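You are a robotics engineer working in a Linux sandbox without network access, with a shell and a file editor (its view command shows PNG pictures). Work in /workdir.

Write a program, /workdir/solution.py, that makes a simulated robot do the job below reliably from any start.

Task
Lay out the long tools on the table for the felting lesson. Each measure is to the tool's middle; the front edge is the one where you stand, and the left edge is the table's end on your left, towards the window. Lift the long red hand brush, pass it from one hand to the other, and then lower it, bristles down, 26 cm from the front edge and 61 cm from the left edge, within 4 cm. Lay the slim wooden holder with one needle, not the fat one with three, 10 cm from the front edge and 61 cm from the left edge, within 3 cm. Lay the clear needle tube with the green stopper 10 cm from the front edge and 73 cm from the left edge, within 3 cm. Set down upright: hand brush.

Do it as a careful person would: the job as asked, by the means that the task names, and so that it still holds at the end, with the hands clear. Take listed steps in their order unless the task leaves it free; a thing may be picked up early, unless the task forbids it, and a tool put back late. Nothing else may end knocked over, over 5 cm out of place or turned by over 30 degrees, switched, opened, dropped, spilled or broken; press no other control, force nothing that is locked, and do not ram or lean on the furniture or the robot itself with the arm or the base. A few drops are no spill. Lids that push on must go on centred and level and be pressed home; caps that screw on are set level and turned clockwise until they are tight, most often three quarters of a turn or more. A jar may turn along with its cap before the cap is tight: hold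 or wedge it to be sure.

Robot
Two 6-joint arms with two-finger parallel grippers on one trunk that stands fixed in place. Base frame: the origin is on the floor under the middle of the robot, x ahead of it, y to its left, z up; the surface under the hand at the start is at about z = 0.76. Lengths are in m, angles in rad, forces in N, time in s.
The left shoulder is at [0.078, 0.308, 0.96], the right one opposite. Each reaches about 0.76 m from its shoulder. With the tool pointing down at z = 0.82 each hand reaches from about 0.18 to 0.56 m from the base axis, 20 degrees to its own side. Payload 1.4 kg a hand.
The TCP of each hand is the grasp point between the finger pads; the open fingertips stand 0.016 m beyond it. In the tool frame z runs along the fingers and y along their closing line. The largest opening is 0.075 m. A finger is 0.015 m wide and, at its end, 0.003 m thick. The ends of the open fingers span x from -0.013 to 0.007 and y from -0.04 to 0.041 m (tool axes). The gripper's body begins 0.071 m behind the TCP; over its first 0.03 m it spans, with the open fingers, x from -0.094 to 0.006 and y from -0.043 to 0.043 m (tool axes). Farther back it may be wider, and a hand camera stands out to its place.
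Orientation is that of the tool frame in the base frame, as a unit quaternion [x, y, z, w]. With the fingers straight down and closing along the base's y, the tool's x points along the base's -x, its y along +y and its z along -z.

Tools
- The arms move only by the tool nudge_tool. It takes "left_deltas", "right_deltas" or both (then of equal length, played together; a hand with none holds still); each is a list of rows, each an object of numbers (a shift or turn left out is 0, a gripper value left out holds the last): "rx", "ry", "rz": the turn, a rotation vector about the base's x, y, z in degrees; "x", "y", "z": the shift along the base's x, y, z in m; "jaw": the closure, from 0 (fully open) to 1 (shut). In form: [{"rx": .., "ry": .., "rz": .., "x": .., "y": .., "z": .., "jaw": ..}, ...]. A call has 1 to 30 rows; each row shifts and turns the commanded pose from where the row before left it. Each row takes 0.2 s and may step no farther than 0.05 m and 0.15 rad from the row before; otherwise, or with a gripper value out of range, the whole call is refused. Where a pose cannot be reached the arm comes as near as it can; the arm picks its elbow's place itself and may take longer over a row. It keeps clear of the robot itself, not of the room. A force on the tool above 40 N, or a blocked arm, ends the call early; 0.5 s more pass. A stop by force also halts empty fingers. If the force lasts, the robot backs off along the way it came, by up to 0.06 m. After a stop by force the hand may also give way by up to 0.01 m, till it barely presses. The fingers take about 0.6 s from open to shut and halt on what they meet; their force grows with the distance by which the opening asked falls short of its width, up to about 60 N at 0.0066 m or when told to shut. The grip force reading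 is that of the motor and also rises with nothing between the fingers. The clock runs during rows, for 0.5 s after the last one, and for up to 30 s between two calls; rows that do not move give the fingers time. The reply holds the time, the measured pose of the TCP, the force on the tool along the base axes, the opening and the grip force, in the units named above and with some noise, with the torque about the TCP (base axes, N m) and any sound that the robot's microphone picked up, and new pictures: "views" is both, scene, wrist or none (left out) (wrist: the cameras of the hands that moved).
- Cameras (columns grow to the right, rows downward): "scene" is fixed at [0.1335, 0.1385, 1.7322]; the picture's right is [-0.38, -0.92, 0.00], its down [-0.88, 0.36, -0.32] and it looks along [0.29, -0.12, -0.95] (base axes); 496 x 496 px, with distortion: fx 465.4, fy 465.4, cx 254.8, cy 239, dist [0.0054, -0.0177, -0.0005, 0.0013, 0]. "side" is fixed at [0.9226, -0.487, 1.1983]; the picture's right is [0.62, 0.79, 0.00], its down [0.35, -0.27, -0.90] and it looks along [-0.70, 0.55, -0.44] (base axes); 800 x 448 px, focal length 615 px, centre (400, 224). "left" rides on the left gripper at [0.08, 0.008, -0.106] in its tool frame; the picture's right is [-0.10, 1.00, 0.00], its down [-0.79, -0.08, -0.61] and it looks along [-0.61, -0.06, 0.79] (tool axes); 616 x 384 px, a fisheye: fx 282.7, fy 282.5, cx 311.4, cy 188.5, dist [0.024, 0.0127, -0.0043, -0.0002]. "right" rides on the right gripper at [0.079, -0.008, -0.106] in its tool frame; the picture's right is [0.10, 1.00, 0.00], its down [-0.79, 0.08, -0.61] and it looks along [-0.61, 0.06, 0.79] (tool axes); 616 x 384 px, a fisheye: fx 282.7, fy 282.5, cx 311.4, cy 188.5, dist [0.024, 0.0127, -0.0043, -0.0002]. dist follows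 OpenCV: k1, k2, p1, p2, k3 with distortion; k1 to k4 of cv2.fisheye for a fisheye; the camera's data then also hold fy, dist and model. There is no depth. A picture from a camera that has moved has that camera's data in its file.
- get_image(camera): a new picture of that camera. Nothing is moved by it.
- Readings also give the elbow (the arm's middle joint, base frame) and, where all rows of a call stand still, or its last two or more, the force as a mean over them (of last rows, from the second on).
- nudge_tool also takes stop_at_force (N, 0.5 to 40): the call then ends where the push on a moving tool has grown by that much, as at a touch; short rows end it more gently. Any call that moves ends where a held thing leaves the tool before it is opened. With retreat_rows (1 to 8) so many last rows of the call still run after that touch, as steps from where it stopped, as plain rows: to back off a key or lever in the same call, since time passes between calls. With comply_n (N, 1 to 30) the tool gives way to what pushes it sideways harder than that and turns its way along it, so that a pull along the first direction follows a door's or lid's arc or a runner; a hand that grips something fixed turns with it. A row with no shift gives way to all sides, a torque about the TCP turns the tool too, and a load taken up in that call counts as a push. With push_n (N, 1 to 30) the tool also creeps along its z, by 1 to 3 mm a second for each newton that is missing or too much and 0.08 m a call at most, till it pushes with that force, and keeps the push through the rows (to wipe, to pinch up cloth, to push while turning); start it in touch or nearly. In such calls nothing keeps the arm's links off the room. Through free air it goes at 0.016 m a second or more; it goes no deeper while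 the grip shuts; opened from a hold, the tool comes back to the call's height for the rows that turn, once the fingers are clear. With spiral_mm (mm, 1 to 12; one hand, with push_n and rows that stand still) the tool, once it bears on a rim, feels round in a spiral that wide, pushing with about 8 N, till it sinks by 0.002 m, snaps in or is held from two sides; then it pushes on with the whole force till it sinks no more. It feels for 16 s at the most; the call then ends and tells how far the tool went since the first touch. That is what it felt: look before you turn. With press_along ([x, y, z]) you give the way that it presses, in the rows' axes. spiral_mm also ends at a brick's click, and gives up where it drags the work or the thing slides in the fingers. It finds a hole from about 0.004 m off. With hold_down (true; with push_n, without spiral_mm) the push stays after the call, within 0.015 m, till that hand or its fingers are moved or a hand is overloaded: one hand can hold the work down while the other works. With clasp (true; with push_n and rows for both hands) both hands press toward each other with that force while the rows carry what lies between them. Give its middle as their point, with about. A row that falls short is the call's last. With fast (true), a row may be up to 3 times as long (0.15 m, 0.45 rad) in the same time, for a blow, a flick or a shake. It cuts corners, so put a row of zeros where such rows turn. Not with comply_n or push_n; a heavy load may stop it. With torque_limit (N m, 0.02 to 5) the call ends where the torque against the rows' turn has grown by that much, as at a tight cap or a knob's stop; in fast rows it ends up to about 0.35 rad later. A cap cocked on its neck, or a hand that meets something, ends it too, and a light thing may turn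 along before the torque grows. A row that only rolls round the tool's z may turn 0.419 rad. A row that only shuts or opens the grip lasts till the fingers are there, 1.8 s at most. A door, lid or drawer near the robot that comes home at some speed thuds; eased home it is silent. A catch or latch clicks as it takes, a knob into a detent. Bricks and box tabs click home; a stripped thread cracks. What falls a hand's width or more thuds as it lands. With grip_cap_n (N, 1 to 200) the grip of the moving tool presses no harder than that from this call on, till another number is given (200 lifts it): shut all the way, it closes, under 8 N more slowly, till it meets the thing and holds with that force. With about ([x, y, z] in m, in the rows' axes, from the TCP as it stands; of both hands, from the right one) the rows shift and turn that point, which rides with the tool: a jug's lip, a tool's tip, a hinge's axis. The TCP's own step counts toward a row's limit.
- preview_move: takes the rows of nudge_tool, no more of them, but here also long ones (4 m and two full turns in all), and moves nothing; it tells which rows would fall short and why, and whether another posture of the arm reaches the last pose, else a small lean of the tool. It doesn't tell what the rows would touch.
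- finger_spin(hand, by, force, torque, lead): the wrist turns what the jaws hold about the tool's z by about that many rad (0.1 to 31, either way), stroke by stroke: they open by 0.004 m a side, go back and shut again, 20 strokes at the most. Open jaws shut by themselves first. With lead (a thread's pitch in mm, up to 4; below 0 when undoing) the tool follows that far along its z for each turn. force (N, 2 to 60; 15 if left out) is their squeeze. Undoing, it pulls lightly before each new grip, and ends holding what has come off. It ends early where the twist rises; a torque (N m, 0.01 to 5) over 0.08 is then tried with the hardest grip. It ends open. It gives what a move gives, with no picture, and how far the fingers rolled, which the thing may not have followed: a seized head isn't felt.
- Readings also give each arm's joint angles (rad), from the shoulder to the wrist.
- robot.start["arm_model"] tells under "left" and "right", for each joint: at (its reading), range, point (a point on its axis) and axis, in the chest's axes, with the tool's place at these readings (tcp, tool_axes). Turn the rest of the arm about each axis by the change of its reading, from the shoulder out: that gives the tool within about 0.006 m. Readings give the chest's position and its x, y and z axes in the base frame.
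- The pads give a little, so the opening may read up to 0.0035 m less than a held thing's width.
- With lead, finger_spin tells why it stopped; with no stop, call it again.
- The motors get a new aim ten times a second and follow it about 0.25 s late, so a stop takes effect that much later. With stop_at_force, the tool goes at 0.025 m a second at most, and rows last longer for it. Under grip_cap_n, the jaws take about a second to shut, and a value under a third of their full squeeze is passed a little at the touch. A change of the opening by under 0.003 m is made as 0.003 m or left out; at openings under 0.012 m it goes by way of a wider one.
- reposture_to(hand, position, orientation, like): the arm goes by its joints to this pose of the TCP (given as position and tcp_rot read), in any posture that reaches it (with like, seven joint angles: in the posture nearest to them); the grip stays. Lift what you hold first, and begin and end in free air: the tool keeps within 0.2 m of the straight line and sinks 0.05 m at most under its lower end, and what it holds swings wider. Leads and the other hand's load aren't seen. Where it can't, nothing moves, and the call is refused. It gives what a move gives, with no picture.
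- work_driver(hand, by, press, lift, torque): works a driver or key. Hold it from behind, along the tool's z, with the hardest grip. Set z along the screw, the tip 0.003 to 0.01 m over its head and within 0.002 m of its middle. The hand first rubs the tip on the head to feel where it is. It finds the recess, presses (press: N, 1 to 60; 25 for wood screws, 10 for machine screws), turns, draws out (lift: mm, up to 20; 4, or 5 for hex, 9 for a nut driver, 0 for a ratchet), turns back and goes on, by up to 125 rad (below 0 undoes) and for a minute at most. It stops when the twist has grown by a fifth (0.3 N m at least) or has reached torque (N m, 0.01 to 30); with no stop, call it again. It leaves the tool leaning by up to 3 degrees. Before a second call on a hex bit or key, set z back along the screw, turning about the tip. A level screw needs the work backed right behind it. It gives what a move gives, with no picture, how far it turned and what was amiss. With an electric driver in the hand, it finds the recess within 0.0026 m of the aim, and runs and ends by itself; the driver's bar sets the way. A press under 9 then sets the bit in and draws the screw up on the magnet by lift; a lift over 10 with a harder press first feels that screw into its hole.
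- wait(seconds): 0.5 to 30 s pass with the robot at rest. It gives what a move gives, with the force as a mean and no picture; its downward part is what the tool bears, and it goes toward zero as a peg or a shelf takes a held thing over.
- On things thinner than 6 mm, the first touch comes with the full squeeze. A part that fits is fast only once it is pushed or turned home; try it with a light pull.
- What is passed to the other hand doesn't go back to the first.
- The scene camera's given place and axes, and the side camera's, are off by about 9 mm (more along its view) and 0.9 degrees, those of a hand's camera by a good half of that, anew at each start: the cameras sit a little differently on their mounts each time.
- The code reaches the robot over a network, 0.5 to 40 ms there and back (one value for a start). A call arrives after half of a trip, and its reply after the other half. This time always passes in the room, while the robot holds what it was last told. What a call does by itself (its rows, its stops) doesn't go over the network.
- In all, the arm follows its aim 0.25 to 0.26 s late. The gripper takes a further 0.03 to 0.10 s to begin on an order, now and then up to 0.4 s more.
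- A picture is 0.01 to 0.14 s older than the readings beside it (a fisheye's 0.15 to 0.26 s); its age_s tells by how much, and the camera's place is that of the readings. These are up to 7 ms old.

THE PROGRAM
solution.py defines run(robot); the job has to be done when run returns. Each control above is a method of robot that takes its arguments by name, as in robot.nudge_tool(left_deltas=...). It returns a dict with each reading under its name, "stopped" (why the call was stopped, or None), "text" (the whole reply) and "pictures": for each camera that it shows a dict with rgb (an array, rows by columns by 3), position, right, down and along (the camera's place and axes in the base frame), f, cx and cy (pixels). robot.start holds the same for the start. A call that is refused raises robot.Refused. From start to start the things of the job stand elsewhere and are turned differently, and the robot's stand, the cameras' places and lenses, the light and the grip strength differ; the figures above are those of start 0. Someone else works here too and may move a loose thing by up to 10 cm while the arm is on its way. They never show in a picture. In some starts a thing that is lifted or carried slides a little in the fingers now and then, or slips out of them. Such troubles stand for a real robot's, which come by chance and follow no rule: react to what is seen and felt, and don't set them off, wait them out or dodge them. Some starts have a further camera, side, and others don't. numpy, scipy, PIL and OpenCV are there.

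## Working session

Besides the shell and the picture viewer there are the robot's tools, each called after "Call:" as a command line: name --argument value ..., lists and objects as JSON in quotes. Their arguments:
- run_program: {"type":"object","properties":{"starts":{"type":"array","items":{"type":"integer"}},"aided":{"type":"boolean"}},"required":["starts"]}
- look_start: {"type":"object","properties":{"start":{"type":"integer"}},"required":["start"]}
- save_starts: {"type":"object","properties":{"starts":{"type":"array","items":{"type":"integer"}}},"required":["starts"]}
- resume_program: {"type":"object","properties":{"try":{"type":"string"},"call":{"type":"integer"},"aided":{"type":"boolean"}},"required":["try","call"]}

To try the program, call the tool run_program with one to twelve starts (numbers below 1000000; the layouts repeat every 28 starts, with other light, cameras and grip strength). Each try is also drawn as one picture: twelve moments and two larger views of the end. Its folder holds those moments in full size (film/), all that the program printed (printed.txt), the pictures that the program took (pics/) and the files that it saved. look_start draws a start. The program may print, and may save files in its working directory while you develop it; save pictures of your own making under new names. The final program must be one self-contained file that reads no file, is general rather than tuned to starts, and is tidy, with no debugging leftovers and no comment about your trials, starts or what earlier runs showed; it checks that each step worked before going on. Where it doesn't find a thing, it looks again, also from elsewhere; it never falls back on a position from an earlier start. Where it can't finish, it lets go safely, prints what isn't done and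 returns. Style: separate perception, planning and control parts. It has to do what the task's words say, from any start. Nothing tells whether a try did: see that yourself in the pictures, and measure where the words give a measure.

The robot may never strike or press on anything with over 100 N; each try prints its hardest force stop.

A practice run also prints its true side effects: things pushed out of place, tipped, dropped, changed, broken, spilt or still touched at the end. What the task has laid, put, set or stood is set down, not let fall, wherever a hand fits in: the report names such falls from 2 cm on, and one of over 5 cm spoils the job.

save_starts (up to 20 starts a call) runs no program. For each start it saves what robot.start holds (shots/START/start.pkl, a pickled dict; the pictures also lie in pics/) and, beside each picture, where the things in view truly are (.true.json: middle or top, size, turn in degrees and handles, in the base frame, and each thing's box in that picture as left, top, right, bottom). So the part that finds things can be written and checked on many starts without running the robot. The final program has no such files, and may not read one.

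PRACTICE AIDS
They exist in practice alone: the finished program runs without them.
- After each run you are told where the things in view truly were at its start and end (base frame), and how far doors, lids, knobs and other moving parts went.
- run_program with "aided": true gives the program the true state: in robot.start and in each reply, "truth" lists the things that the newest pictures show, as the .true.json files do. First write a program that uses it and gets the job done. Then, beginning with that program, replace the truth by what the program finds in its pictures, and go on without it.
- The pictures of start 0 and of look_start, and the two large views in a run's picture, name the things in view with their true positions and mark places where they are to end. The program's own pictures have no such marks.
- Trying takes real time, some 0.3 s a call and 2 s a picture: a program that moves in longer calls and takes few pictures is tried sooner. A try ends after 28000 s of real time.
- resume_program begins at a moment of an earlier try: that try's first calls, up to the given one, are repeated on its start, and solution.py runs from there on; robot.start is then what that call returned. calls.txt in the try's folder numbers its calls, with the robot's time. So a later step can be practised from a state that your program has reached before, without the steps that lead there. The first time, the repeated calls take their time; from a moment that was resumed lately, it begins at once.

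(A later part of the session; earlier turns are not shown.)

```bash
cd /workdir/dev; cat src/e_tools.py src/f_eyes.py src/d_tips.py
```

```text
# The brush's frame: x towards the head, z up from the bristles' tips, the origin at its middle.
BRUSH_SPINE = np.column_stack([np.linspace(-0.13, 0.135, 19), np.zeros(19),
                               np.interp(np.linspace(-0.13, 0.135, 19), [-0.14, 0.02], [0.067, 0.053])])
BRUSH_PIVOT = np.array([0.0, 0.0, 0.052])
BRUSH_HEAD_CORNERS = list(itertools.product((-0.018, 0.142), (-0.018, 0.018), (0.0, 0.0585)))
BRISTLE_BOX = np.array([(-0.02, -0.021, 0.0), (0.145, 0.021, 0.046)])
STANDING_DOUBT = np.array([0.05, 0.05, 0.002, *np.radians([1.0, 1.0, 20.0])])
FALLEN_DOUBT = np.array([0.05, 0.05, 0.002, *np.radians([2.0, 1.5, 20.0])])
HELD_DOUBT = np.array([0.015, 0.004, 0.008, *np.radians([4.0, 8.0, 3.0])])
BRUSH_RESTS = tuple(  # on its bristles, on either side, on either edge of its back, and on its back
    pose((0.0, 0.0, height), pitch=pitch, roll=roll) @ pose(-BRUSH_PIVOT) for height, pitch, roll in (
        (0.052, 0.0, 0.0), (0.018, 0.0, 90.0), (0.018, 0.0, -90.0),
        (0.017, 2.3, 150.0), (0.017, 2.3, -150.0), (0.015, 3.4, 180.0)))
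REST_ODDS = (1.0, 0.95, 0.95, 0.87, 0.87, 0.95)


def rounded_box(offsets, half_sizes, radius):
    excess = np.stack([np.abs(o) - h + radius for o, h in zip(offsets, half_sizes)], -1)
    return np.linalg.norm(np.maximum(excess, 0.0), axis=-1) + np.minimum(excess.max(-1), 0.0) - radius


def brush_distance(points):
    """The signed distance of points, in the brush's frame, from its red head and handle."""
    x, y, z = np.moveaxis(points, -1, 0)
    head = rounded_box((x - 0.062, y, z - 0.052),
                       (0.080, np.interp(x, [0.095, 0.142], [0.0175, 0.0132]), 0.0065), 0.003)
    share = np.clip(-x / 0.139, 0.0, 1.0)
    handle = rounded_box((x + 0.069, y, z - 0.058 - 0.0095 * share),
                         (0.070, 0.0117 - 0.0018 * share, 0.0102 - 0.0022 * share), 0.008)
    return np.minimum(head, handle)


def lines_in(frame, lines):
    """The origins and directions, in a frame's axes, of lines given as pairs of these."""
    return apply(inverse(frame), lines[:, 0]), lines[:, 1] @ frame[:3, :3]


def is_upright(brush):
    return brush[2, 2] > np.cos(np.radians(15.0))


def way_of_resting(brush):
    return int(np.argmax([rest[2, :3] @ brush[2, :3] for rest in BRUSH_RESTS]))


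def at_rest(brush):
    """The nearest pose in which the brush can stand or lie on the table."""
    place = pose((*apply(brush, BRUSH_PIVOT)[:2], TABLE_Z), heading_of(brush[:, 0]))
    return place @ BRUSH_RESTS[way_of_resting(brush)]


class BrushFinder:
    """Fits the brush's shape to the red outlines, and the bristles, in views of one moment."""

    def __init__(self, views):
        self.views = views
        outlines, bristles, free, hairy = [], [], [], []
        for view in views:
            pixels, against_table, against_bristles = self.outline(view.colours)
            every = max(1, len(pixels) // 160)
            outlines.append(view.lines_through(pixels[::every]))
            free.append(against_table[::every])
            hairy.append(against_bristles[::every])
            olive = np.argwhere(view.colours.olive & grown(view.colours.red, 40))[:, ::-1]
            bristles.append(view.lines_through(olive[::max(20, len(olive) // 60)]))
        self.outlines, self.bristles, self.free, self.hairy = map(
            np.concatenate, (outlines, bristles, free, hairy))

    @staticmethod
    def outline(colours):
        """The red areas' border pixels; which border on nothing nearer; which may on bristles."""
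        red = ndimage.binary_fill_holes(grown(shrunk(colours.red, 1), 1))
        beyond = ((colours.brightness > -0.7) & (colours.redness + colours.yellowness > -0.25)
                  & colours.inside & ~red)
        beyond[:4], beyond[-4:], beyond[:, :4], beyond[:, -4:] = False, False, False, False
        near_bristles = grown(colours.olive, 7)
        pixels, free, hairy = [], [], []
        for axis, way in itertools.product((0, 1), (1, -1)):
            border = red & ~np.roll(red, way, axis)
            pixels.append((np.argwhere(border) - 0.5 * way * np.eye(2)[axis])[:, ::-1])
            free.append(np.roll(beyond, 3 * way, axis)[border])
            hairy.append(near_bristles[border])
        return map(np.concatenate, (pixels, free, hairy))

    def grazing_points(self, brush):
        """The point of each outline ray that lies deepest in the brush, or nearest to it."""
        origins, rays = lines_in(brush, self.outlines)
        offsets = BRUSH_SPINE - origins[:, None]
        reaches = np.einsum("nki,ni->nk", offsets, rays)
        nearest = np.argmin((offsets ** 2).sum(-1) - reaches ** 2, axis=1)
        span = 0.03 / np.maximum(np.hypot(rays[:, 1], rays[:, 2]), 0.25)
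        index = np.arange(len(rays))
        reaches = reaches[index, nearest][:, None] + span[:, None] * np.linspace(-1.0, 1.0, 21)
        points = origins[:, None] + reaches[..., None] * rays[:, None]
        return apply(brush, points[index, np.argmin(brush_distance(points), axis=1)])

    def misses(self, brush, points):
        """How far the outline is off the brush's; it may run inside where something hides that."""
        distances = brush_distance(apply(inverse(brush), points))
        from_below = lines_in(brush, self.outlines)[0][:, 2] < 0.0
        return np.where(self.free & ~(self.hairy & from_below), distances, np.maximum(distances, 0.0))

    def fit(self, guess, doubt, axes, pivot):
        """The pose near the guess that fits best; doubt holds along the given axes, about pivot."""
        def moved(scaled):
            return disturbed(guess, ((scaled * doubt).reshape(2, 3) @ axes.T).ravel(), pivot)

        scaled = np.zeros(6)
        for scale in (0.02, 0.012, 0.008, 0.005, 0.004, 0.003, 0.002, 0.002, 0.0015, 0.0015):
            points = self.grazing_points(moved(scaled))
            now = self.misses(moved(scaled), points)
            rates = np.stack([self.misses(moved(scaled + 0.01 * unit), points) - now
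                              for unit in np.eye(6)], 1) / 0.01
            weights = 0.15 / scale ** 2 / (1.0 + (now / scale) ** 2) ** 2
            normal = rates.T @ (weights[:, None] * rates) + np.eye(6)
            scaled -= np.linalg.solve(normal, rates.T @ (weights * now) + scaled)
        return moved(scaled)

    def score(self, brush):
        """How many points of outline and bristles the pose explains; 0 if it is contradicted."""
        misses = self.misses(brush, self.grazing_points(brush))
        fits = np.exp(-(misses / 0.003) ** 2)
        spine = apply(brush, BRUSH_SPINE)[None]
        on_wood = np.mean([sample(view.colours.wood & ~view.colours.olive, view.project(spine))
                           for view in self.views])
        sound = (fits.sum() > 0.6 * (np.abs(misses) < 0.025).sum() and on_wood < 0.12
                 and fits[self.free].sum() > 25)
        origins, rays = lines_in(brush, self.bristles)
        reaches = (BRISTLE_BOX[:, None] - origins) / rays
        through_bristles = reaches.min(0).max(1) < reaches.max(0).min(1)
        return fits.sum() + through_bristles.sum() if sound else 0.0

    def guesses(self):
        """Poses at rest along the longest red patch of each view."""
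        grid = Grid((0.12, -0.7), (0.85, 0.9), 0.004)
        for view, height in itertools.product(self.views, (0.055, 0.018)):
            points = grid.points(TABLE_Z + height)
            red = sample(view.colours.red, view.project(points)) > 0.5
            labels, count = ndimage.label(grown(red, 4))
            patches = [principal_axis(points[red & (labels == label)][:, :2])
                       for label in range(1, count + 1) if (red & (labels == label)).sum() > 40]
            if patches:
                middle, way, length = max(patches, key=lambda patch: patch[2])
                slack = max(0.28 - length, 0.0) / 2
                for slide, turn, rest in itertools.product(
                        (-slack, 0.0, slack) if slack > 0.02 else (0.0,), (0.0, 180.0),
                        BRUSH_RESTS[:1] if height > 0.05 else BRUSH_RESTS[1:]):
                    yield pose((*(middle + slide * way), TABLE_Z), heading_of(way) + turn) @ rest

    def on_table(self, last=None):
        """The pose of the brush at rest on the table, or None. In doubt it has stayed as it was."""
        if self.free.sum() < 25:
            return None
        best, best_score = None, 0.0
        guesses = [(guess, 1.0) for guess in self.guesses()]
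        for guess, favour in guesses + ([] if last is None else [(at_rest(last), 1.08)]):
            brush = self.fit(guess, STANDING_DOUBT if is_upright(guess) else FALLEN_DOUBT,
                             pose(yaw=heading_of(guess[:, 0]))[:3, :3], apply(guess, BRUSH_PIVOT))
            score = favour * REST_ODDS[way_of_resting(guess)] * self.score(brush)
            if score > best_score:
                best, best_score = brush, score
        return best

    def in_hand(self, expected, grip_point):
        """The pose of the brush that is held at a point, or None."""
        if self.free.sum() < 25:
            return None
        fits = [self.fit(expected @ pose((slide, 0.0, 0.0)), HELD_DOUBT, expected[:3, :3], grip_point)
                for slide in (0.0, -0.025, 0.025)]
        scores = np.array([self.score(brush) for brush in fits]) * (1.03, 1.0, 1.0)
        return fits[np.argmax(scores)] if scores.max() > 0.0 else None


def principal_axis(points):
    """The middle, direction and length of a long patch of points."""
    way = np.linalg.svd(points - points.mean(0), full_matrices=False)[2][0]
    along = (points - points.mean(0)) @ way
    return points.mean(0) + way * (along.max() + along.min()) / 2, way, np.ptp(along)


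class RodFinder:
    """Finds the thin tools that lie on the table by how their colour differs from the wood's."""

    def __init__(self, view, table, height):
        self.view, self.grid, self.height = view, table.grid, TABLE_Z + height
        self.plan = Plan(view, self.grid, self.height)
        self.usable = self.plan.seen & table.on_table & (self.plan.sharpness > 0.25)
        self.wood = self.usable & (sample(view.colours.wood, self.plan.pixels) > 0.5)
        self.usable &= sample(view.colours.dark | view.colours.red, self.plan.pixels) < 0.2
        yellowness = self.plan.draw(view.colours.yellowness)
        plain = np.abs(yellowness - masked_blur(yellowness, self.wood, 16.0)) < 0.05
        self.yellow = (yellowness - masked_blur(yellowness, self.wood & plain, 16.0)) * self.usable

    def patches(self, mask, areas):
        """The cells of each patch whose area is in a range."""
        labels, _ = ndimage.label(mask)
        for label, box in enumerate(ndimage.find_objects(labels), 1):
            cells = np.argwhere(labels[box] == label) + [box[0].start, box[1].start]
            if areas[0] < len(cells) * CELL ** 2 < areas[1]:
                yield cells

    def strip(self, image, frame, alongs, acrosses):
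        """An image's values on a lattice in a tool's frame."""
        along, across = np.meshgrid(alongs, acrosses, indexing="ij")
        points = apply(frame, np.stack([along, across, 0.0 * along], -1))
        return sample(image, ((points[..., :2] - self.grid.low) / CELL)[..., ::-1])

    def sighting(self, frame):
        row, column = np.round((frame[:2, 3] - self.grid.low) / CELL).astype(int)
        return frame, ndimage.map_coordinates(self.plan.sharpness, [[row], [column]], order=0)[0]

    def holders(self):
        """Sightings (pose, sharpness) of a slim wooden handle, with x towards its needle."""
        peaks = ndimage.maximum_filter(blur(self.yellow, 1.5), 21)
        for cells in self.patches(self.yellow > np.clip(0.5 * peaks, 0.075, 0.13), (0.0004, 0.003)):
            points = self.grid.place(cells)[:, :2]
            middle, way, length = principal_axis(points)
            along = (points - middle) @ way
            if (along < -0.3 * length).sum() < (along > 0.3 * length).sum():
                way, along = -way, -along
            frame = pose((*(middle + way * (0.049 - length / 2)), self.height), heading_of(way))
            eye = apply(inverse(frame), self.view.camera()[:3, 3])
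            slant = eye[2] / np.hypot(eye[1], eye[2])
            width = slant * len(cells) * CELL ** 2 / length
            flanks = self.strip(self.wood | ~self.usable, frame, np.linspace(-0.04, 0.03, 15),
                                np.array([-1.0, 1.0]) * (0.010 / slant + 0.008))
            whole = self.strip(self.usable, frame, [-0.055, 0.05], [0.0]).min() > 0.5
            if 0.072 < length < 0.118 and 0.006 < width < 0.016 and flanks.mean() > 0.6 and whole:
                yield self.sighting(frame)

    def tubes(self):
        """Sightings (pose, sharpness) of a grey tube, with x away from its green stopper."""
        green = (sample(self.view.colours.green, self.plan.pixels) > 0.5) & self.plan.seen
        alongs, acrosses = np.linspace(0.018, 0.082, 17), np.linspace(-0.02, 0.02, 21)
        core = np.where(np.abs(acrosses) < 0.007, 1 / 7, np.where(np.abs(acrosses) > 0.015, -1 / 6, 0.0))
        for cells in self.patches(grown(green, 1), (0.00008, 0.0012)):
            stopper = self.grid.place(cells, self.height).mean(0)
            frames = [pose(stopper, yaw) for yaw in range(0, 360, 4)]
            contrasts = [np.clip(-self.strip(self.yellow, frame, alongs, acrosses), -0.05, 0.15) @ core
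                         for frame in frames]
            best = int(np.argmax(np.mean(contrasts, 1)))
            frame, clear = frames[best], contrasts[best] > 0.04
            on_wood = self.strip(self.wood, frame, alongs[clear], [-0.02, 0.02]) if clear.sum() > 8 else 0
            if np.mean(on_wood) > 0.5:
                grey = np.maximum(-self.strip(self.yellow, frame, alongs[clear], acrosses) - 0.04, 1e-6)
                centres = grey @ acrosses / grey.sum(1)
                slope, offset = np.polyfit([0.0, 0.0, *alongs[clear]], [0.0, 0.0, *centres], 1)
                yield self.sighting(frame @ pose((0.0, offset, 0.0), np.degrees(np.arctan(slope)))
                                    @ pose((0.042, 0.0, 0.0)))


class Eyes:
    """Takes and registers pictures, and keeps where the tools were last seen."""

    def __init__(self, rig):
        self.rig = rig
        self.table = TableMap()
        self.corner = None
        self.places = {}
        self.mounts = {arm: np.zeros(3) for arm in rig.arms}
        self.scene = None
        self.shots = {arm: [] for arm in rig.arms}

    def collect(self):
        """Keeps a picture from each open hand for the map, and a first one of the scene."""
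        pictures = self.rig.pictures_from(self.rig.arms)
        for arm in self.rig.arms:
            self.shots[arm].insert(0, (pictures[arm.hand], arm.read))
        self.scene = self.scene or View(self.rig.scene_picture())

    def make_map(self):
        """Maps the table from the collected pictures; tells whether its corner was found."""
        views = {}
        for arm, shots in self.shots.items():
            self.mounts[arm] = measure_mount([View(*shot) for shot in shots])
            views[arm] = [View(*shot, self.mounts[arm]) for shot in shots]
        self.table = TableMap()
        placed = self.table.build([self.scene, *itertools.chain(*zip(*views.values()))])
        for arm in self.rig.arms:
            for view in reversed(views[arm]):
                arm.calibrate(view)
        self.corner = self.table.find_corner(placed) if len(placed) > 3 else None
        return self.corner is not None

    def look(self, arms, scene=False):
        """New views from hands, whose true poses are measured anew by them, and of the scene."""
        pictures = self.rig.pictures_from(arms)
        views = [View(pictures[arm.hand], arm.read, self.mounts[arm]) for arm in arms]
        for arm, view in zip(arms, views):
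            view.error = arm.error()
            self.table.register(view)
            arm.calibrate(view)
        if scene:
            views.append(View(self.rig.scene_picture()))
            views[-1].error = self.scene.error
        return views

    def find(self, tool, views):
        """Tells whether the views show a tool on the table, and notes its place if so."""
        if tool is BRUSH:
            place = BrushFinder(views).on_table(self.places.get(BRUSH))
        else:
            sightings = [sighting for view in views for sighting in self.rods(tool, view)]
            place = max(sightings, key=lambda sighting: sighting[1])[0] if sightings else None
        if place is not None:
            self.places[tool] = place
        return place is not None

    def rods(self, tool, view):
        """A view's sightings (pose, worth) of a thin tool; one near the last is worth more."""
        finder = RodFinder(view, self.table, tool.radius)
        for place, sharpness in finder.holders() if tool is HOLDER else finder.tubes():
            ray = np.linspace(place[:3, 3], view.camera()[:3, 3], 100)
            bristles = BRUSH in self.places and BRUSH.distance(self.places[BRUSH], ray).min() < 0.005
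            if place[0, 3] < FARTHEST_REACH and not bristles:
                moved = gap(self.places.get(tool, place), place)[0]
                yield place, sharpness / (1.0 + (moved / 0.15) ** 2)

    def grip_on_brush(self, arm, views):
        """The pose of a hand in the frame of the brush that it holds, or None if unclear."""
        hand = arm.pose()
        brush = BrushFinder(views).in_hand(arm.load_pose(), hand[:3, 3])
        return None if brush is None else inverse(brush) @ hand
# ======================================================================================
# Perception: fingertips and tools
# ======================================================================================

OPEN_FINGERTIPS = np.array([[0.0068, -0.039, 0.015], [0.0068, 0.039, 0.015]])


def find_fingertips(views):
    """The pixels of the open fingertips: the top ends of what stays dark in all pictures."""
    brightness = np.percentile([view.colours.brightness for view in views], 70, axis=0)
    tips = []
    for column, row in views[0].pixels_of(*apply(tool_to_camera(views[0]), OPEN_FINGERTIPS).T):
        top, left = int(row) - 45, int(column) - 45
        window = brightness[top:top + 100, left:left + 90]
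        finger, table = np.percentile(window[70:], 15), np.median(window[:20])
        level = np.log((np.exp(finger) + np.exp(table)) / 2)
        fine = cv2.resize(window, None, fx=4, fy=4, interpolation=cv2.INTER_LINEAR)
        labels, _ = ndimage.label(grown(shrunk(fine < level, 6), 6))
        counts = np.bincount(labels[-1], minlength=2)[1:]
        cells = np.argwhere(labels == 1 + np.argmax(counts))
        if table - finger < 0.4 or counts.max() == 0 or cells[:, 0].min() == 0:
            return None
        end = cells[cells[:, 0] <= cells[:, 0].min() + 6]
        tips.append([left + (end[:, 1].mean() - 1.5) / 4, top + (end[:, 0].min() - 2.0) / 4])
    return np.array(tips)


def tool_to_camera(view):
    return inverse(view.read_camera) @ view.read_tool


def measure_mount(views):
    """How far a hand's camera sits from its given place (tool axes); nil if unclear."""
    tips = find_fingertips(views)
    if tips is None:
        return np.zeros(3)
    frame = tool_to_camera(views[0])
    fit = least_squares(
        lambda shift: (views[0].pixels_of(*apply(frame, OPEN_FINGERTIPS - shift).T) - tips).ravel(),
        np.zeros(3))
    return fit.x if np.abs(fit.fun).max() < 4.0 and np.abs(fit.x).max() < 0.022 else np.zeros(3)
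```

```bash
cd /workdir/dev; cat src/b_view.py src/c_map.py; cat wrap.py faults.py
```

```text
# ======================================================================================
# Perception: pictures and the map of the table
# ======================================================================================

CELL = 0.0015
FIXED_CAMERA_DOUBT = np.array([0.008] * 3 + [np.radians(0.9)] * 3)
HAND_DOUBT = np.array([0.005] * 3 + [np.radians(3.0)] * 3)


def blur(image, sigma):
    return cv2.GaussianBlur(np.asarray(image, np.float32), (0, 0), sigma)


def masked_blur(image, mask, sigma):
    """The local mean of an image over the pixels of a mask."""
    mask = mask.astype(np.float32)
    mask = mask[..., None] * np.ones(image.shape[2], np.float32) if image.ndim == 3 else mask
    return blur(image * mask, sigma) / (blur(mask, sigma) + 1e-4)


def grown(mask, cells):
    disc = cv2.getStructuringElement(cv2.MORPH_ELLIPSE, (2 * cells + 1,) * 2)
    return cv2.dilate(mask.astype(np.uint8), disc) > 0


def shrunk(mask, cells):
    return ~grown(~mask, cells)


def sample(image, pixels):
    """The image's values at a 2-D array of pixels; 0 outside of it."""
    return cv2.remap(np.asarray(image, np.float32), pixels.astype(np.float32), None,
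                     cv2.INTER_LINEAR)


class View:
    """A picture, with its lens and with the error of the pose that was read for it."""

    def __init__(self, picture, read_tool=None, mount_shift=np.zeros(3)):
        self.rgb = np.asarray(picture["rgb"], np.float32)
        self.focal = np.array([picture["f"], picture.get("fy", picture["f"])], float)
        self.middle = np.array([picture["cx"], picture["cy"]], float)
        self.dist = np.array(picture.get("dist", np.zeros(5)), float)
        self.fisheye = picture.get("model") == "fisheye"
        self.read_camera = pose(picture["position"])
        axes = np.array([picture["right"], picture["down"], picture["along"]]).T
        self.read_camera[:3, :3] = Rotation.from_matrix(axes).as_matrix()
        self.read_tool = read_tool
        self.on_hand = read_tool is not None
        if self.on_hand:
            self.read_camera[:3, 3] += read_tool[:3, :3] @ mount_shift
        self.pivot = (read_tool if self.on_hand else self.read_camera)[:3, 3]
        self.doubt = HAND_DOUBT if self.on_hand else FIXED_CAMERA_DOUBT
        self.error = np.zeros(6)
        self.registered = False
        self.colours = Colours(self)

    def camera(self, error=None):
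        return disturbed(self.read_camera, self.error if error is None else error, self.pivot)

    def tool(self):
        return disturbed(self.read_tool, self.error)

    def project(self, points):
        x, y, z = np.moveaxis(apply(inverse(self.camera()), points), -1, 0)
        return self.pixels_of(x, y, z)

    def pixels_of(self, x, y, z):
        """The pixels of points given in the camera's axes."""
        if self.fisheye:
            radius = np.hypot(x, y) + 1e-12
            angle = np.minimum(np.arctan2(radius, z), 1.5)
            scale = angle * np.polyval([*self.dist[::-1], 1.0], angle * angle) / radius
            u, v = x * scale, y * scale
        else:
            k1, k2, p1, p2, k3 = self.dist
            a, b = (np.clip(c / np.maximum(z, 1e-6), -1.2, 1.2) for c in (x, y))
            square = a * a + b * b
            scale = np.polyval([k3, k2, k1, 1.0], square)
            u = a * scale + 2 * p1 * a * b + p2 * (square + 2 * a * a)
            v = b * scale + 2 * p2 * a * b + p1 * (square + 2 * b * b)
        return np.stack([u, v], -1) * self.focal + self.middle

    def rays(self, pixels):
        """The unit rays of pixels, in the camera's axes."""
        flat = ((np.reshape(pixels, (-1, 1, 2)) - self.middle) / self.focal).astype(np.float64)
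        undistort = cv2.fisheye.undistortPoints if self.fisheye else cv2.undistortPoints
        rays = np.column_stack([undistort(flat, np.eye(3), self.dist)[:, 0], np.ones(len(flat))])
        return rays / np.linalg.norm(rays, axis=1, keepdims=True)

    def lines_through(self, pixels):
        """The lines of sight of pixels, as pairs of an origin and a direction."""
        camera = self.camera()
        rays = self.rays(pixels) @ camera[:3, :3].T if len(pixels) else np.zeros((0, 3))
        return np.stack([np.broadcast_to(camera[:3, 3], rays.shape), rays], 1)

    def rays_to(self, points):
        rays = apply(inverse(self.camera()), points)
        return rays / np.linalg.norm(rays, axis=-1, keepdims=True)

    def on_plane(self, rays, height=TABLE_Z, error=None):
        """Where rays meet a level plane."""
        camera = self.camera(error)
        rays = rays @ camera[:3, :3].T
        reach = (height - camera[2, 3]) / np.minimum(rays[:, 2], -1e-3)
        return camera[:3, 3] + rays * reach[:, None]


class Colours:
    """A picture's pixels sorted by colour, reckoned from the colour of the table's wood."""

    def __init__(self, view):
        logs = np.log(blur(view.rgb, 0.6) + 6.0)
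        self.light = np.log(view.rgb.mean(2) + 6.0)
        redness, yellowness = logs[..., 0] - logs[..., 1], logs[..., 1] - logs[..., 2]
        rows, columns = np.mgrid[0:view.rgb.shape[0], 0:view.rgb.shape[1]]
        off_axis = np.hypot(columns - view.middle[0], rows - view.middle[1]) / view.focal[0]
        self.inside = off_axis < 1.08
        warm = (self.inside & (redness > 0.05) & (redness < 0.5) & (redness + yellowness > 0.17)
                & (self.light > np.log(60.0)))
        warm = warm if warm.sum() > 500 else self.inside
        bright = warm & (self.light >= np.median(self.light[warm]))
        self.redness = redness - np.median(redness[bright])
        self.yellowness = yellowness - np.median(yellowness[bright])
        self.brightness = logs.mean(2) - np.median(logs.mean(2)[bright])
        self.red = self.inside & (self.redness > 0.38) & (self.yellowness < 0.5 * self.redness - 0.15)
        self.green = self.inside & (self.redness < -0.4) & (self.yellowness > -0.05) & (self.brightness > -1.6)
        self.olive = self.inside & (blur(self.yellowness - self.redness, 1.0) > 0.1) & ~self.green
        self.dark = (self.brightness < -0.75) & (self.redness < 0.2) & (self.yellowness < 0.08)
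        wood = ((np.abs(self.redness) < 0.14) & (np.abs(self.yellowness) < 0.15)
                & (self.redness + self.yellowness > -0.2) & (self.brightness > -0.95) & self.inside)
        self.wood = shrunk(blur(wood, 1.5) > 0.6, 2) & ~grown(self.red | self.dark, 3)


class Grid:
    """Square cells on a level plane: rows run along x, columns along y."""

    def __init__(self, low, high, cell=CELL):
        self.low, self.cell = np.array(low, float), cell
        self.shape = tuple(np.round((np.array(high) - low) / cell).astype(int))

    def points(self, height=TABLE_Z):
        cells = np.moveaxis(np.indices(self.shape), 0, -1)
        return self.place(cells, height)

    def place(self, cells, height=TABLE_Z):
        flat = self.low + np.asarray(cells) * self.cell
        return np.concatenate([flat, np.full(flat.shape[:-1] + (1,), height)], -1)


class Plan:
    """A picture redrawn as seen from straight above, on a grid at some height."""

    def __init__(self, view, grid, height=TABLE_Z):
        self.pixels = view.project(grid.points(height)).astype(np.float32)
        along_x, along_y = np.gradient(self.pixels, axis=(0, 1))
        area = np.abs(along_x[..., 0] * along_y[..., 1] - along_x[..., 1] * along_y[..., 0])
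        self.finest = np.sqrt(np.maximum((along_x ** 2).sum(-1), (along_y ** 2).sum(-1))) + 1e-6
        self.sharpness = area / self.finest / grid.cell / 1000.0  # pixels per mm, at the worst
        self.seen = sample(view.colours.inside, self.pixels) > 0.99

    def draw(self, image):
        """The image on the grid, smoothed where a cell covers several pixels."""
        share = np.clip((self.finest - 1.2) / 2.0, 0.0, 1.0)
        share = share[..., None] if image.ndim == 3 else share
        return (1 - share) * sample(image, self.pixels) + share * sample(blur(image, 1.4), self.pixels)


class Grain:
    """The wood grain of the table with even contrast, and how well each cell of it is known."""

    def __init__(self, pattern, weight):
        self.pattern, self.weight = pattern.astype(np.float32), weight.astype(np.float32)

    @classmethod
    def of(cls, view, grid, on_table):
        plan = Plan(view, grid)
        known = (sample(view.colours.wood, plan.pixels) > 0.99) & (plan.sharpness > 0.22) & on_table
        light = plan.draw(view.colours.light)
        band = masked_blur(light, known, 0.9) - masked_blur(light, known, 5.0)
        band = np.clip(band / (np.sqrt(masked_blur(band * band, known, 10.0)) + 0.004), -2.5, 2.5)
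        return cls(band * known, known * np.minimum(plan.sharpness, 0.9) ** 2)

    def match(self, other, reach, half=20, limit=140):
        """Patches of this grain found in another: their cells, shifts and weighting matrices."""
        mine, theirs = (self.weight > 0).astype(np.float32), (other.weight > 0).astype(np.float32)
        share = cv2.blur(mine * theirs, (2 * half + 1,) * 2)
        share[:half], share[-half:], share[:, :half], share[:, -half:] = 0, 0, 0, 0
        stride = max(12, int(np.sqrt((share > 0.6).sum() / limit)))
        pattern, known = np.pad(other.pattern, reach), np.pad(theirs, reach)
        cells, shifts, weights = [], [], []
        for row, column in np.argwhere(share[::stride, ::stride] > 0.6) * stride:
            patch = np.s_[row - half:row + half + 1, column - half:column + half + 1]
            window = np.s_[row - half:row + half + 2 * reach + 1,
                           column - half:column + half + 2 * reach + 1]
            peak = correlation_peak(self.pattern[patch], mine[patch], pattern[window], known[window])
            if peak is not None:
                cells.append((row, column))
                shifts.append(peak[0] - reach)
                weights.append(peak[1])
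        return np.reshape(cells, (-1, 2)), np.reshape(shifts, (-1, 2)), np.reshape(weights, (-1, 2, 2))


def correlation_peak(patch, patch_known, window, window_known):
    """Where a patch fits best in a window, and a matrix that weighs misses of that place."""
    def slide(big, small):
        return cv2.matchTemplate(big, small, cv2.TM_CCORR)

    energy = slide(window * window, patch_known) * slide(window_known, patch * patch)
    score = slide(window, patch) / np.sqrt(np.maximum(energy, (0.35 * patch.size) ** 2))
    row, column = np.unravel_index(np.argmax(score), score.shape)
    top = score[row, column]
    if top < 0.4 or not (0 < row < score.shape[0] - 1 and 0 < column < score.shape[1] - 1):
        return None
    near = score[row - 1:row + 2, column - 1:column + 2].astype(float)
    slope = np.array([near[2, 1] - near[0, 1], near[1, 2] - near[1, 0]]) / 2
    twist = (near[0, 2] + near[2, 0] - near[0, 0] - near[2, 2]) / 4
    bend = np.array([[2 * top - near[0, 1] - near[2, 1], twist],
                     [twist, 2 * top - near[1, 0] - near[1, 2]]])
    sizes, ways = np.linalg.eigh(bend)
    if sizes[0] <= 1e-4:
        return None
    spread = np.hypot(0.25, 0.15 * np.sqrt(max(1.0 - top, 0.05) / sizes)) * CELL
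    offset = np.clip(np.linalg.solve(bend, slope), -1.0, 1.0)
    return np.array([row, column]) + offset, ways.T / spread[:, None]

EDGE_EVIDENCE = 1.0


class TableMap:
    """The table's grain and edges, pieced together from pictures; it registers further ones."""

    def __init__(self):
        self.grid = Grid((0.12, -0.70), (0.90, 0.90))
        self.on_table = np.ones(self.grid.shape, bool)
        self.total = np.zeros(self.grid.shape, np.float32)
        self.weight = np.zeros(self.grid.shape, np.float32)
        self.random = np.random.default_rng(0)

    def grain_of(self, view):
        return Grain.of(view, self.grid, self.on_table)

    def add(self, view, share=1.0):
        grain = self.grain_of(view)
        self.total += share * grain.pattern * grain.weight
        self.weight += share * grain.weight

    def build(self, views):
        """Registers the views with the first and with each other; returns those that fit."""
        placed, waiting = views[:1], list(views[1:])
        self.redraw(placed)
        for view in waiting * 2:
            if not view.registered and self.register(view, looseness=(5.0, 1.3)):
                self.add(view)
                placed.append(view)
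        for _ in range(2 if len(placed) > 1 else 0):
            self.adjust(placed)
        self.redraw(placed)
        return placed

    def redraw(self, views):
        self.total[:], self.weight[:] = 0.0, 0.0
        for view in views:
            view.registered = True
            self.add(view)

    def register(self, view, looseness=(1.5, 1.0)):
        """Finds the error of a view's pose; tells whether enough of the grain agrees with it."""
        doubt = view.doubt * np.repeat(looseness, 3)
        known = Grain(self.total / np.maximum(self.weight, 1e-6), self.weight)
        guess = view.error
        for reach, tolerance in ((50, 0.005), (8, 0.003), (4, 0.002)):
            cells, shifts, weights = self.grain_of(view).match(known, reach)
            if len(cells) < 8:
                break
            rays = view.rays_to(self.grid.place(cells))
            targets = self.grid.place(cells + shifts)

            def misses(error):
                return (view.on_plane(rays, error=error) - targets)[:, :2]

            start, agree = self.consensus(misses, view.error, doubt, tolerance)
            if agree.sum() < 8:
                break
            view.error = least_squares(
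                lambda error: np.concatenate([weighted(weights, misses(error))[agree].ravel(),
                                              error / doubt]),
                start, loss="soft_l1", x_scale=doubt).x
            view.support = (agree.sum(), len(agree))
        else:
            view.registered = agree.mean() > 0.45 and np.abs(view.error / doubt).max() < 4.0
        if not view.registered:
            view.error = guess
        return view.registered

    def consensus(self, misses, error, doubt, tolerance):
        """The pose error on which most matches agree, and which matches these are."""
        now = misses(error)
        rates = np.stack([(misses(error + step) - now) / 0.01 for step in 0.01 * np.diag(doubt)], -1)
        picks = self.random.integers(len(now), size=(1500, 3))
        picked = rates[picks].reshape(-1, 6, 6) / 0.002
        wanted = -now[picks].reshape(-1, 6, 1) / 0.002
        across = picked.transpose(0, 2, 1)
        steps = np.linalg.solve(across @ picked + np.eye(6), across @ wanted)[..., 0]
        left = np.linalg.norm(now + np.einsum("nij,kj->kni", rates, steps), axis=2)
        best = np.argmax(np.maximum(1.0 - (left / (1.5 * tolerance)) ** 2, 0.0).sum(1))
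        return error + steps[best] * doubt, left[best] < 1.5 * tolerance

    def adjust(self, views):
        """Spreads the errors over all views, so that their readings together fix the frame."""
        grains = [self.grain_of(view) for view in views]
        ties = []
        for i, j in itertools.combinations(range(len(views)), 2):
            cells, shifts, weights = grains[i].match(grains[j], 4, limit=70)
            if len(cells) >= 6:
                ties.append((i, views[i].rays_to(self.grid.place(cells)),
                             j, views[j].rays_to(self.grid.place(cells + shifts)), weights))
        doubts = np.array([view.doubt for view in views])

        def residuals(scaled):
            errors = scaled.reshape(-1, 6) * doubts
            parts = [scaled]
            for i, rays_i, j, rays_j, weights in ties:
                miss = weighted(weights, views[i].on_plane(rays_i, error=errors[i])[:, :2]
                                - views[j].on_plane(rays_j, error=errors[j])[:, :2])
                parts.append((0.5 * miss / (1.0 + (miss ** 2).sum(1, keepdims=True) / 4) ** 0.35).ravel())
            return np.concatenate(parts)

        start = np.array([view.error for view in views]) / doubts
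        best = least_squares(residuals, start.ravel(), max_nfev=25).x.reshape(-1, 6)
        for view, error in zip(views, best * doubts):
            view.error = error

    def find_corner(self, views):
        """The pose of the table's front left corner (x into the table, y off its end), or None."""
        points = self.grid.points()
        slopes = np.zeros((2,) + self.grid.shape, np.float32)
        for view in views:
            plan = Plan(view, self.grid)
            usable = shrunk(plan.seen & (plan.sharpness > 0.2), 4)
            light = blur(plan.draw(view.colours.light), 1.2)
            slopes += np.clip(np.gradient(light), -0.05, 0.05) * usable
        agreement = self.agreement(views)
        for axis, inward in ((0, 14), (1, -14)):
            inner, outer = np.roll(agreement, -inward, axis), np.roll(agreement, inward, axis)
            slopes[axis] *= np.clip(inner - outer, 0.0, 0.5)
        front_evidence, front, skew = self.strongest_line(
            slopes[0], points[..., 0], points[..., 1], np.arange(-0.1, 0.1, 0.002))
        depth = points[..., 0] - front - skew * points[..., 1]
        strip = (depth > 0.01) & (depth < 0.28) & (points[..., 1] > 0.3)
        left_evidence, left, _ = self.strongest_line(
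            -slopes[1] * strip, points[..., 1], depth - 0.14, -skew + np.arange(-0.02, 0.021, 0.005))
        if min(front_evidence, left_evidence) < EDGE_EVIDENCE:
            return None
        left += 0.14 * skew
        corner = pose((front + skew * left, left, TABLE_Z), -np.degrees(np.arctan(skew)))
        inside = apply(inverse(corner), points)
        self.on_table = (inside[..., 0] > 0.002) & (inside[..., 1] < -0.002)
        return corner

    def agreement(self, views):
        """How alike the views' grain is, cell by cell: high on the table, nil off it."""
        patterns = np.array([self.grain_of(view).pattern for view in views])
        count = (patterns != 0).sum(0)
        products = patterns.sum(0) ** 2 - (patterns ** 2).sum(0)
        return blur(products, 7.0) / (blur(count * (count - 1), 7.0) + 0.5)

    @staticmethod
    def strongest_line(slope, across, along, skews):
        """The line across = offset + skew * along with the most slope: (that sum, offset, skew)."""
        cells = np.nonzero(slope)
        best = (0.0, 0.0, 0.0)
        for skew in skews:
            bins = np.maximum((across[cells] - skew * along[cells]) / CELL + 0.5, 0.0).astype(int)
            sums = ndimage.gaussian_filter1d(np.bincount(bins, slope[cells], minlength=1), 0.8)
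            best = max(best, (sums.max(), sums.argmax() * CELL, skew))
        return best


def weighted(weights, misses):
    return np.einsum("nij,nj->ni", weights, misses)

# ---- development wrapper ----
import pickle, time, traceback, sys
np.set_printoptions(precision=3,suppress=True,linewidth=200)
def _fmt(e): return f"{np.round(e[:3]*1000,1)} {np.round(np.degrees(e[3:]),1)}"
def _show(P):
    h,b,p=Rotation.from_matrix(P[:3,:3]).as_euler('ZXY',degrees=True); return f"{np.round(P[:3,3],3)} h{h:.0f} l{wrapped(180-p):.0f} b{b:.0f}"
def _obj(P):
    h,p,r=Rotation.from_matrix(P[:3,:3]).as_euler('ZYX',degrees=True); return f"{np.round(P[:3,3],3)} y{h:.1f} p{p:.1f} r{r:.1f}"
_S=dict(n=0,t=0,truth={},log=[],job=None,F=np.eye(4))
_out=open('dev.txt','w')
def _p(*a): print(f"[{_S['n']:3d} {_S['t']:6.1f}]",*a,file=_out,flush=True)
_NAMES={BRUSH:'hand brush',HOLDER:'slim wooden needle holder',TUBE:'spare needle tube'}
class _Robot:
    def __init__(s,r): s.r=r; s.start=r.start; s.Refused=r.Refused; s.note(r.start)
    def resume(s):
        if 'arm_model' in s.start: return
        d=pickle.load(open(f"/workdir/shots/{OPTS['start']}/start.pkl",'rb'))
        rep=s.r.nudge_tool(left_deltas=[{'jaw':0.0}],right_deltas=[{'jaw':0.0}])
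        s.start={**d,**rep}
    def note(s,rep):
        for t in rep.get('truth') or []: _S['truth'][t['name']]=dict(t,n=_S['n'])
        _S['t']=rep.get('time',_S['t'])
    def __getattr__(s,name):
        def f(**kw):
            rep=getattr(s.r,name)(**kw); _S['n']+=1; s.note(rep)
            if rep.get('stopped'): _p('STOPPED',rep['stopped'])
            extra=[l for l in rep.get('text','').split('\n') if not l.startswith(('left_','right_','time','chest','left joints','right joints')) and name=='nudge_tool']
            extra=[l for l in extra if not rep.get('pictures') or 'heard' in l]
            if extra: _p('TEXT',extra)
            _S['log'].append((name,kw,{k:v for k,v in rep.items() if k!='pictures'}))
            return rep
        return f
def _truth(tool):
    t=_S['truth'].get(_NAMES[tool])
    if not t: return ''
    return f" TRUE({t['n']}) {np.round(apply(_S['F'],t['centre']),3)} y{t.get('yaw')} t{t.get('tilt')} z{t.get('foot_top_z')}"
def _wrap(cls,name,before=None,after=None):
    old=getattr(cls,name)
    def new(self,*a,**k):
        if before: before(self,*a,**k)
        r=old(self,*a,**k)
        if after: after(r,self,*a,**k)
        return r
    setattr(cls,name,new)
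def _map(r,eyes):
    _p('map',r,None if eyes.corner is None else _obj(eyes.corner),[np.round(m*1000,1) for m in eyes.mounts.values()],_fmt(eyes.scene.error))
    t=_S['truth'].get('craft table')
    if t and r:
        true=pose((t['top'][0]-0.49,t['top'][1]+0.76,0.76)); _S['F']=eyes.corner@inverse(true); _p('  corner error',_fmt(difference(true,eyes.corner)))
    pickle.dump(dict(total=eyes.table.total,weight=eyes.table.weight,on_table=eyes.table.on_table,corner=eyes.corner),open('map.pkl','wb'))
_wrap(Eyes,'make_map',after=_map)
def _look(views,eyes,arms,scene=False):
    for a,v in zip(arms,views): _p('  look',a.hand,_show(a.pose()),'err',_fmt(v.error),getattr(v,'support',None),'' if v.registered else 'UNREGISTERED')
    pickle.dump(dict(places={t.name:p for t,p in eyes.places.items()},truth=dict(_S['truth']),F=_S['F'],views=[dict({k:x for k,x in vars(v).items() if k not in('colours','rgb')},rgb=v.rgb.astype(np.uint8)) for v in views]),open(f"look{_S['n']:03d}.pkl",'wb'))
_wrap(Eyes,'look',after=_look)
_wrap(Eyes,'find',after=lambda r,e,tool,views:_p('  find',tool.name,_obj(e.places[tool]) if r else 'NONE',_truth(tool)))
def _grip(r,e,arm,views):
    _p('  expected',_obj(arm.load_pose()),'grip',_show(arm.grip))
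    if r is None: _p('  grip NONE',_truth(BRUSH))
    else: B=arm.pose()@inverse(r); _p('  measured',_obj(B),'grip',_show(r),'mid',np.round(apply(B,(0,0,0.039)),3),_truth(BRUSH))
_wrap(Eyes,'grip_on_brush',after=_grip)
_wrap(Rig,'settle',after=lambda r,g,arm,goal:_p('  settled',arm.hand,_show(goal),_fmt(difference(goal,arm.pose())),'lag',_fmt(difference(arm.command,arm.read))))
_wrap(Rig,'lower',after=lambda r,g,arm,goal,**k:_p('  lowered',arm.hand,_show(goal),_fmt(difference(goal,arm.pose())),'lag',_fmt(difference(arm.command,arm.read)),_S['log'][-1][2][arm.hand+'_wrist_force']))
_wrap(Rig,'shut',after=lambda r,g,arm,tool,grip:_p('  shut',arm.hand,arm.width,_S['log'][-1][2][arm.hand+'_finger_force'],_show(grip)))
def _moved(r,g,routes):
    for a,route in routes.items():
        d,ang=gap(route[-1],a.pose()); _p('  moved',a.hand,_show(route[-1]),f'{d*1000:.0f}mm {ang:.1f}deg w{a.width}','SHORT' if d>0.015 or ang>3 else '')
_wrap(Rig,'move',after=_moved)
for _n in ('see_to','inspect','pick_up','hand_over','set_down','let_go'):
    _wrap(Job,_n,before=lambda j,*a,_n=_n:_p(_n.upper(),*[getattr(x,'name',getattr(x,'hand','')) for x in a]))
def _sb(self,*a): Exception.__init__(self,*a); _p('RAISE',type(self).__name__,*a)
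Failure.__init__=_sb
def _init(r,j,robot):
    _S['job']=j
    if 'taker' in OPTS: j.taker=j.rig.arms[HANDS.index(OPTS['taker'])]; j.giver=j.rig.other(j.taker)
    if 'only' in OPTS: j.undone=[TOOLS[int(OPTS['only'])]]; j.inspect=lambda:None
_wrap(Job,'__init__',after=_init)
_wrap(Planner,'plan_rest',after=lambda r,p,arm,rests:_p('  rest',_obj(r),'hand',_show(r@arm.grip)))
#FAULTS
_run=run
def run(robot):
    t=time.time()
    r=_Robot(robot); r.resume()
    try: _run(r)
    except Exception: _p(traceback.format_exc()); print(traceback.format_exc())
    pickle.dump(_S['log'],open('log.pkl','wb')); print('calls',_S['n'],'sim',_S['t'],'real',round(time.time()-t))
import hashlib
def _install(robot):
    seed=int(hashlib.md5(repr(robot.start['left_position']).encode()).hexdigest(),16)%2**31
    rng=np.random.default_rng(seed+int(OPTS.get('seed',0)))
    kinds=OPTS['fault'].split(',')
    _S['fault']=dict(kind=kinds[rng.integers(len(kinds))],share=rng.uniform(0.15,0.95),done=False); _p('FAULT planned',_S['fault'])
if 'fault' in OPTS:
    _wrap(Job,'__init__',before=lambda j,robot:_install(robot))
    _oldsend=Rig.send
    def _send(self,rows,**o):
        f=_S['fault']; job=_S['job']
        for arm,r in rows.items():
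            if f['done'] or arm.load is None or len(r)<8 or job.rig.other(arm).load is not None: continue
            kind={HOLDER:'holder',TUBE:'tube',BRUSH:'taker' if job.taker is not None else 'giver'}[arm.load]
            if kind==f['kind']:
                f['done']=True; k=max(int(f['share']*len(r))-2,1); w=arm.width
                r=[dict(x) for x in r[:k+2]]; r[k]['jaw']=max(0.0,1-(w+0.025)/0.075)
                _p('FAULT drop',kind,'row',k)
                rep=self.robot.nudge_tool(**{arm.hand+'_deltas':r})
                _p('FAULT at',rep[arm.hand+'_position'])
                if kind in('holder','tube') or True:
                    self.robot.nudge_tool(**{arm.hand+'_deltas':[{'x':0.0}]*3})
                    rep=self.robot.nudge_tool(**{arm.hand+'_deltas':[{'jaw':1.0}]})
                for a in self.arms: a.note(rep)
                arm.command=arm.read
                return _oldsend(self,{arm:[{'x':0.0}]})
        return _oldsend(self,rows,**o)
    Rig.send=_send
```

```bash
cd /workdir; ls runs | sed 's/_.*//' | uniq -c | tr '\n' ' '; echo; grep -h "RAISE" runs/01[2-5]_*/dev.txt | sed 's/^\[[^]]*\]//' | sort | uniq -c; grep -l "RAISE" runs/01[2-5]_*/dev.txt; cat dev/t20.py; cat dev/t14.py; cat dev/ed.py; cat dev/lib.py; cat dev/brief.py dev/story.py
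```

```text
      1 003       6 004       1 005       1 006       4 007       1 008       1 009       1 010       1 011       4 012      12 013       8 014       8 015       1 016       8 017       1 018       8 019       1 020       1 021       1 022 
      1  RAISE Setback a move was cut short: out of reach
      1  RAISE Setback the slim needle holder has moved
runs/013_start16/dev.txt
runs/013_start9/dev.txt
from lib import *
d,T=load(0); arms=[Arm(d,h) for h in HANDS]
rng=np.random.default_rng(1)
for k in range(30):
    fx=rng.choice([.24,.29,.34]); ly=rng.choice([.66,.66,.61]); C=pose((fx,ly,0.76)); kind=1+k%3
    B=pose((rng.uniform(fx+.12,fx+0.27),ly-0.61+rng.uniform(-0.06,0.06),0.76),rng.choice([-90,90])+rng.normal()*25)@BRUSH_RESTS[kind]
    P=Planner(C,{BRUSH:B,HOLDER:pose((fx+.09,ly-0.87,.766),-90),TUBE:pose((fx+.186,ly-0.86,.769))}); a=arms[k%2]
    print('--',a.hand,showobj(B))
    for step in range(5):
        t=time.time()
        try:
            _,g=P.plan_move([a],BRUSH,a,a); a.load,a.grip=BRUSH,g; r=P.plan_rest(a,True)
            print('    ',np.round(g[:3,3],2),show(P.places[BRUSH]@g),'->',show(r@g),showobj(r),round(time.time()-t,1))
            P.places[BRUSH]=at_rest(r)
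            if is_upright(r) and P.miss(BRUSH)<.35: break
        except Failure as e: print('    ',e); break
from lib import *
for s in range(28):
    d,T=load(s); c=T['craft table']['top']; C=pose((c[0]-0.49,c[1]+0.76,0.76))
    b=T['hand brush']; places={BRUSH:pose((*b['centre'][:2],0.76),b['yaw']),HOLDER:pose(T['slim wooden needle holder']['centre'],-90),TUBE:pose(T['spare needle tube']['centre'],0)}
    arms=[Arm(d,h) for h in HANDS]; P=Planner(C,places); t=time.time()
    p=P.plan_handover([arms,arms[::-1]])
    if p is None: print(s,'NONE'); continue
    p.taker.load,p.taker.grip=BRUSH,p.taker_grip; r=P.plan_rest(p.taker,True)
    print(s,p.giver.hand,'head' if p.giver_grip[0,3]>0 else 'handle',show(places[BRUSH]@p.giver_grip),'meet',showobj(p.meeting),'rest',show(r@p.taker_grip),round(r[0,3]-C[0,3],3),round(time.time()-t,1))
    places[BRUSH]=r
    for tool in (HOLDER,TUBE):
        t=time.time(); a,g=P.plan_move(arms,tool,None,None); a.load,a.grip=tool,g; r=P.plan_rest(a,True); a.read=places[tool]@g
        if s<6 or s in(11,26): print('     ',tool.name,a.hand,show(places[tool]@g),'->',show(r@g),showobj(r),P.plan_lift(a,r),round(time.time()-t,1))
        places[tool]=r
for st in STANDS: print([np.round(a.kinematics.room([p]),2) for a,p in zip(arms,st)])
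def sub(f,a,b):
    f='/workdir/dev/src/'+f; s=open(f).read(); assert s.count(a)==1,(f,s.count(a),a); open(f,'w').write(s.replace(a,b))
def between(f,a,b,new):
    f='/workdir/dev/src/'+f; s=open(f).read(); i=s.index(a); j=s.index(b,i) if b else len(s); open(f,'w').write(s[:i]+new+s[j:])
import glob, time
from common import *
for f in sorted(glob.glob('/workdir/dev/src/*.py')): exec(compile(open(f).read(),f,'exec'))
np.set_printoptions(precision=3,suppress=True,linewidth=200)
def rd(r,h):
    P=pose(r[h+'_position']); P[:3,:3]=Rotation.from_quat(r[h+'_tcp_rot']).as_matrix(); return P
def mkview(r,c): return View(r['pictures'][c], rd(r,c) if c in HANDS else None)
def fmt(e): return f"{np.round(e[:3]*1000,1)} {np.round(np.degrees(e[3:]),1)}"
def top(im): return np.ascontiguousarray(im[::-1,::-1])
def show(P):
    h,b,p=Rotation.from_matrix(P[:3,:3]).as_euler('ZXY',degrees=True); return f"{np.round(P[:3,3],3)} h{h:.0f} l{wrapped(180-p):.0f} b{b:.0f}"
def showobj(P):
    h,p,r=Rotation.from_matrix(P[:3,:3]).as_euler('ZYX',degrees=True); return f"{np.round(P[:3,3],3)} y{h:.1f} p{p:.1f} r{r:.1f}"
def loadlook(run,n):
    D=pickle.load(open(f'/workdir/runs/{run}/look{n:03d}.pkl','rb')); V=[]
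    for d in D['views']:
        v=View.__new__(View); v.__dict__.update(d); v.rgb=v.rgb.astype(np.float32); v.colours=Colours(v); V.append(v)
    M=TableMap(); m=pickle.load(open(f'/workdir/runs/{run}/map.pkl','rb')); M.total,M.weight,M.on_table=m['total'],m['weight'],m['on_table']; M.corner=m['corner']
    return D,V,M
import sys,glob,re,os
for d in sorted(glob.glob(f'/workdir/runs/{sys.argv[1]}*')):
    print('==',os.path.basename(d),open(d+'/printed.txt').read().strip().split('\n')[-1])
    for l in open(d+'/dev.txt'):
        if re.search(r'RAISE|STOPPED|TEXT|UNREG|NONE|corner error|SHORT|Trace|Error|FAULT'+('|'+sys.argv[2] if len(sys.argv)>2 else ''),l): print('  ',l.rstrip()[:230])
import sys,glob,re,os
for d in sorted(glob.glob(f'/workdir/runs/{sys.argv[1]}*')):
    print('==',os.path.basename(d)); on=False; n=0
    for l in open(d+'/dev.txt'):
        on|='FAULT drop' in l or len(sys.argv)>3
        if on and re.search(r'RAISE|STOPPED|TEXT|UNREG|NONE|Trace|Error|FAULT|find hand|PICK|HAND_|rest |shut|measured|lowered',l):
            l=re.sub(r'\s+',' ',l); l=re.sub(r' z\[.*','',l); l=re.sub(r' lag.*','',l); print('  ',l[:170]); n+=1
            if n>int(sys.argv[2]): break
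```

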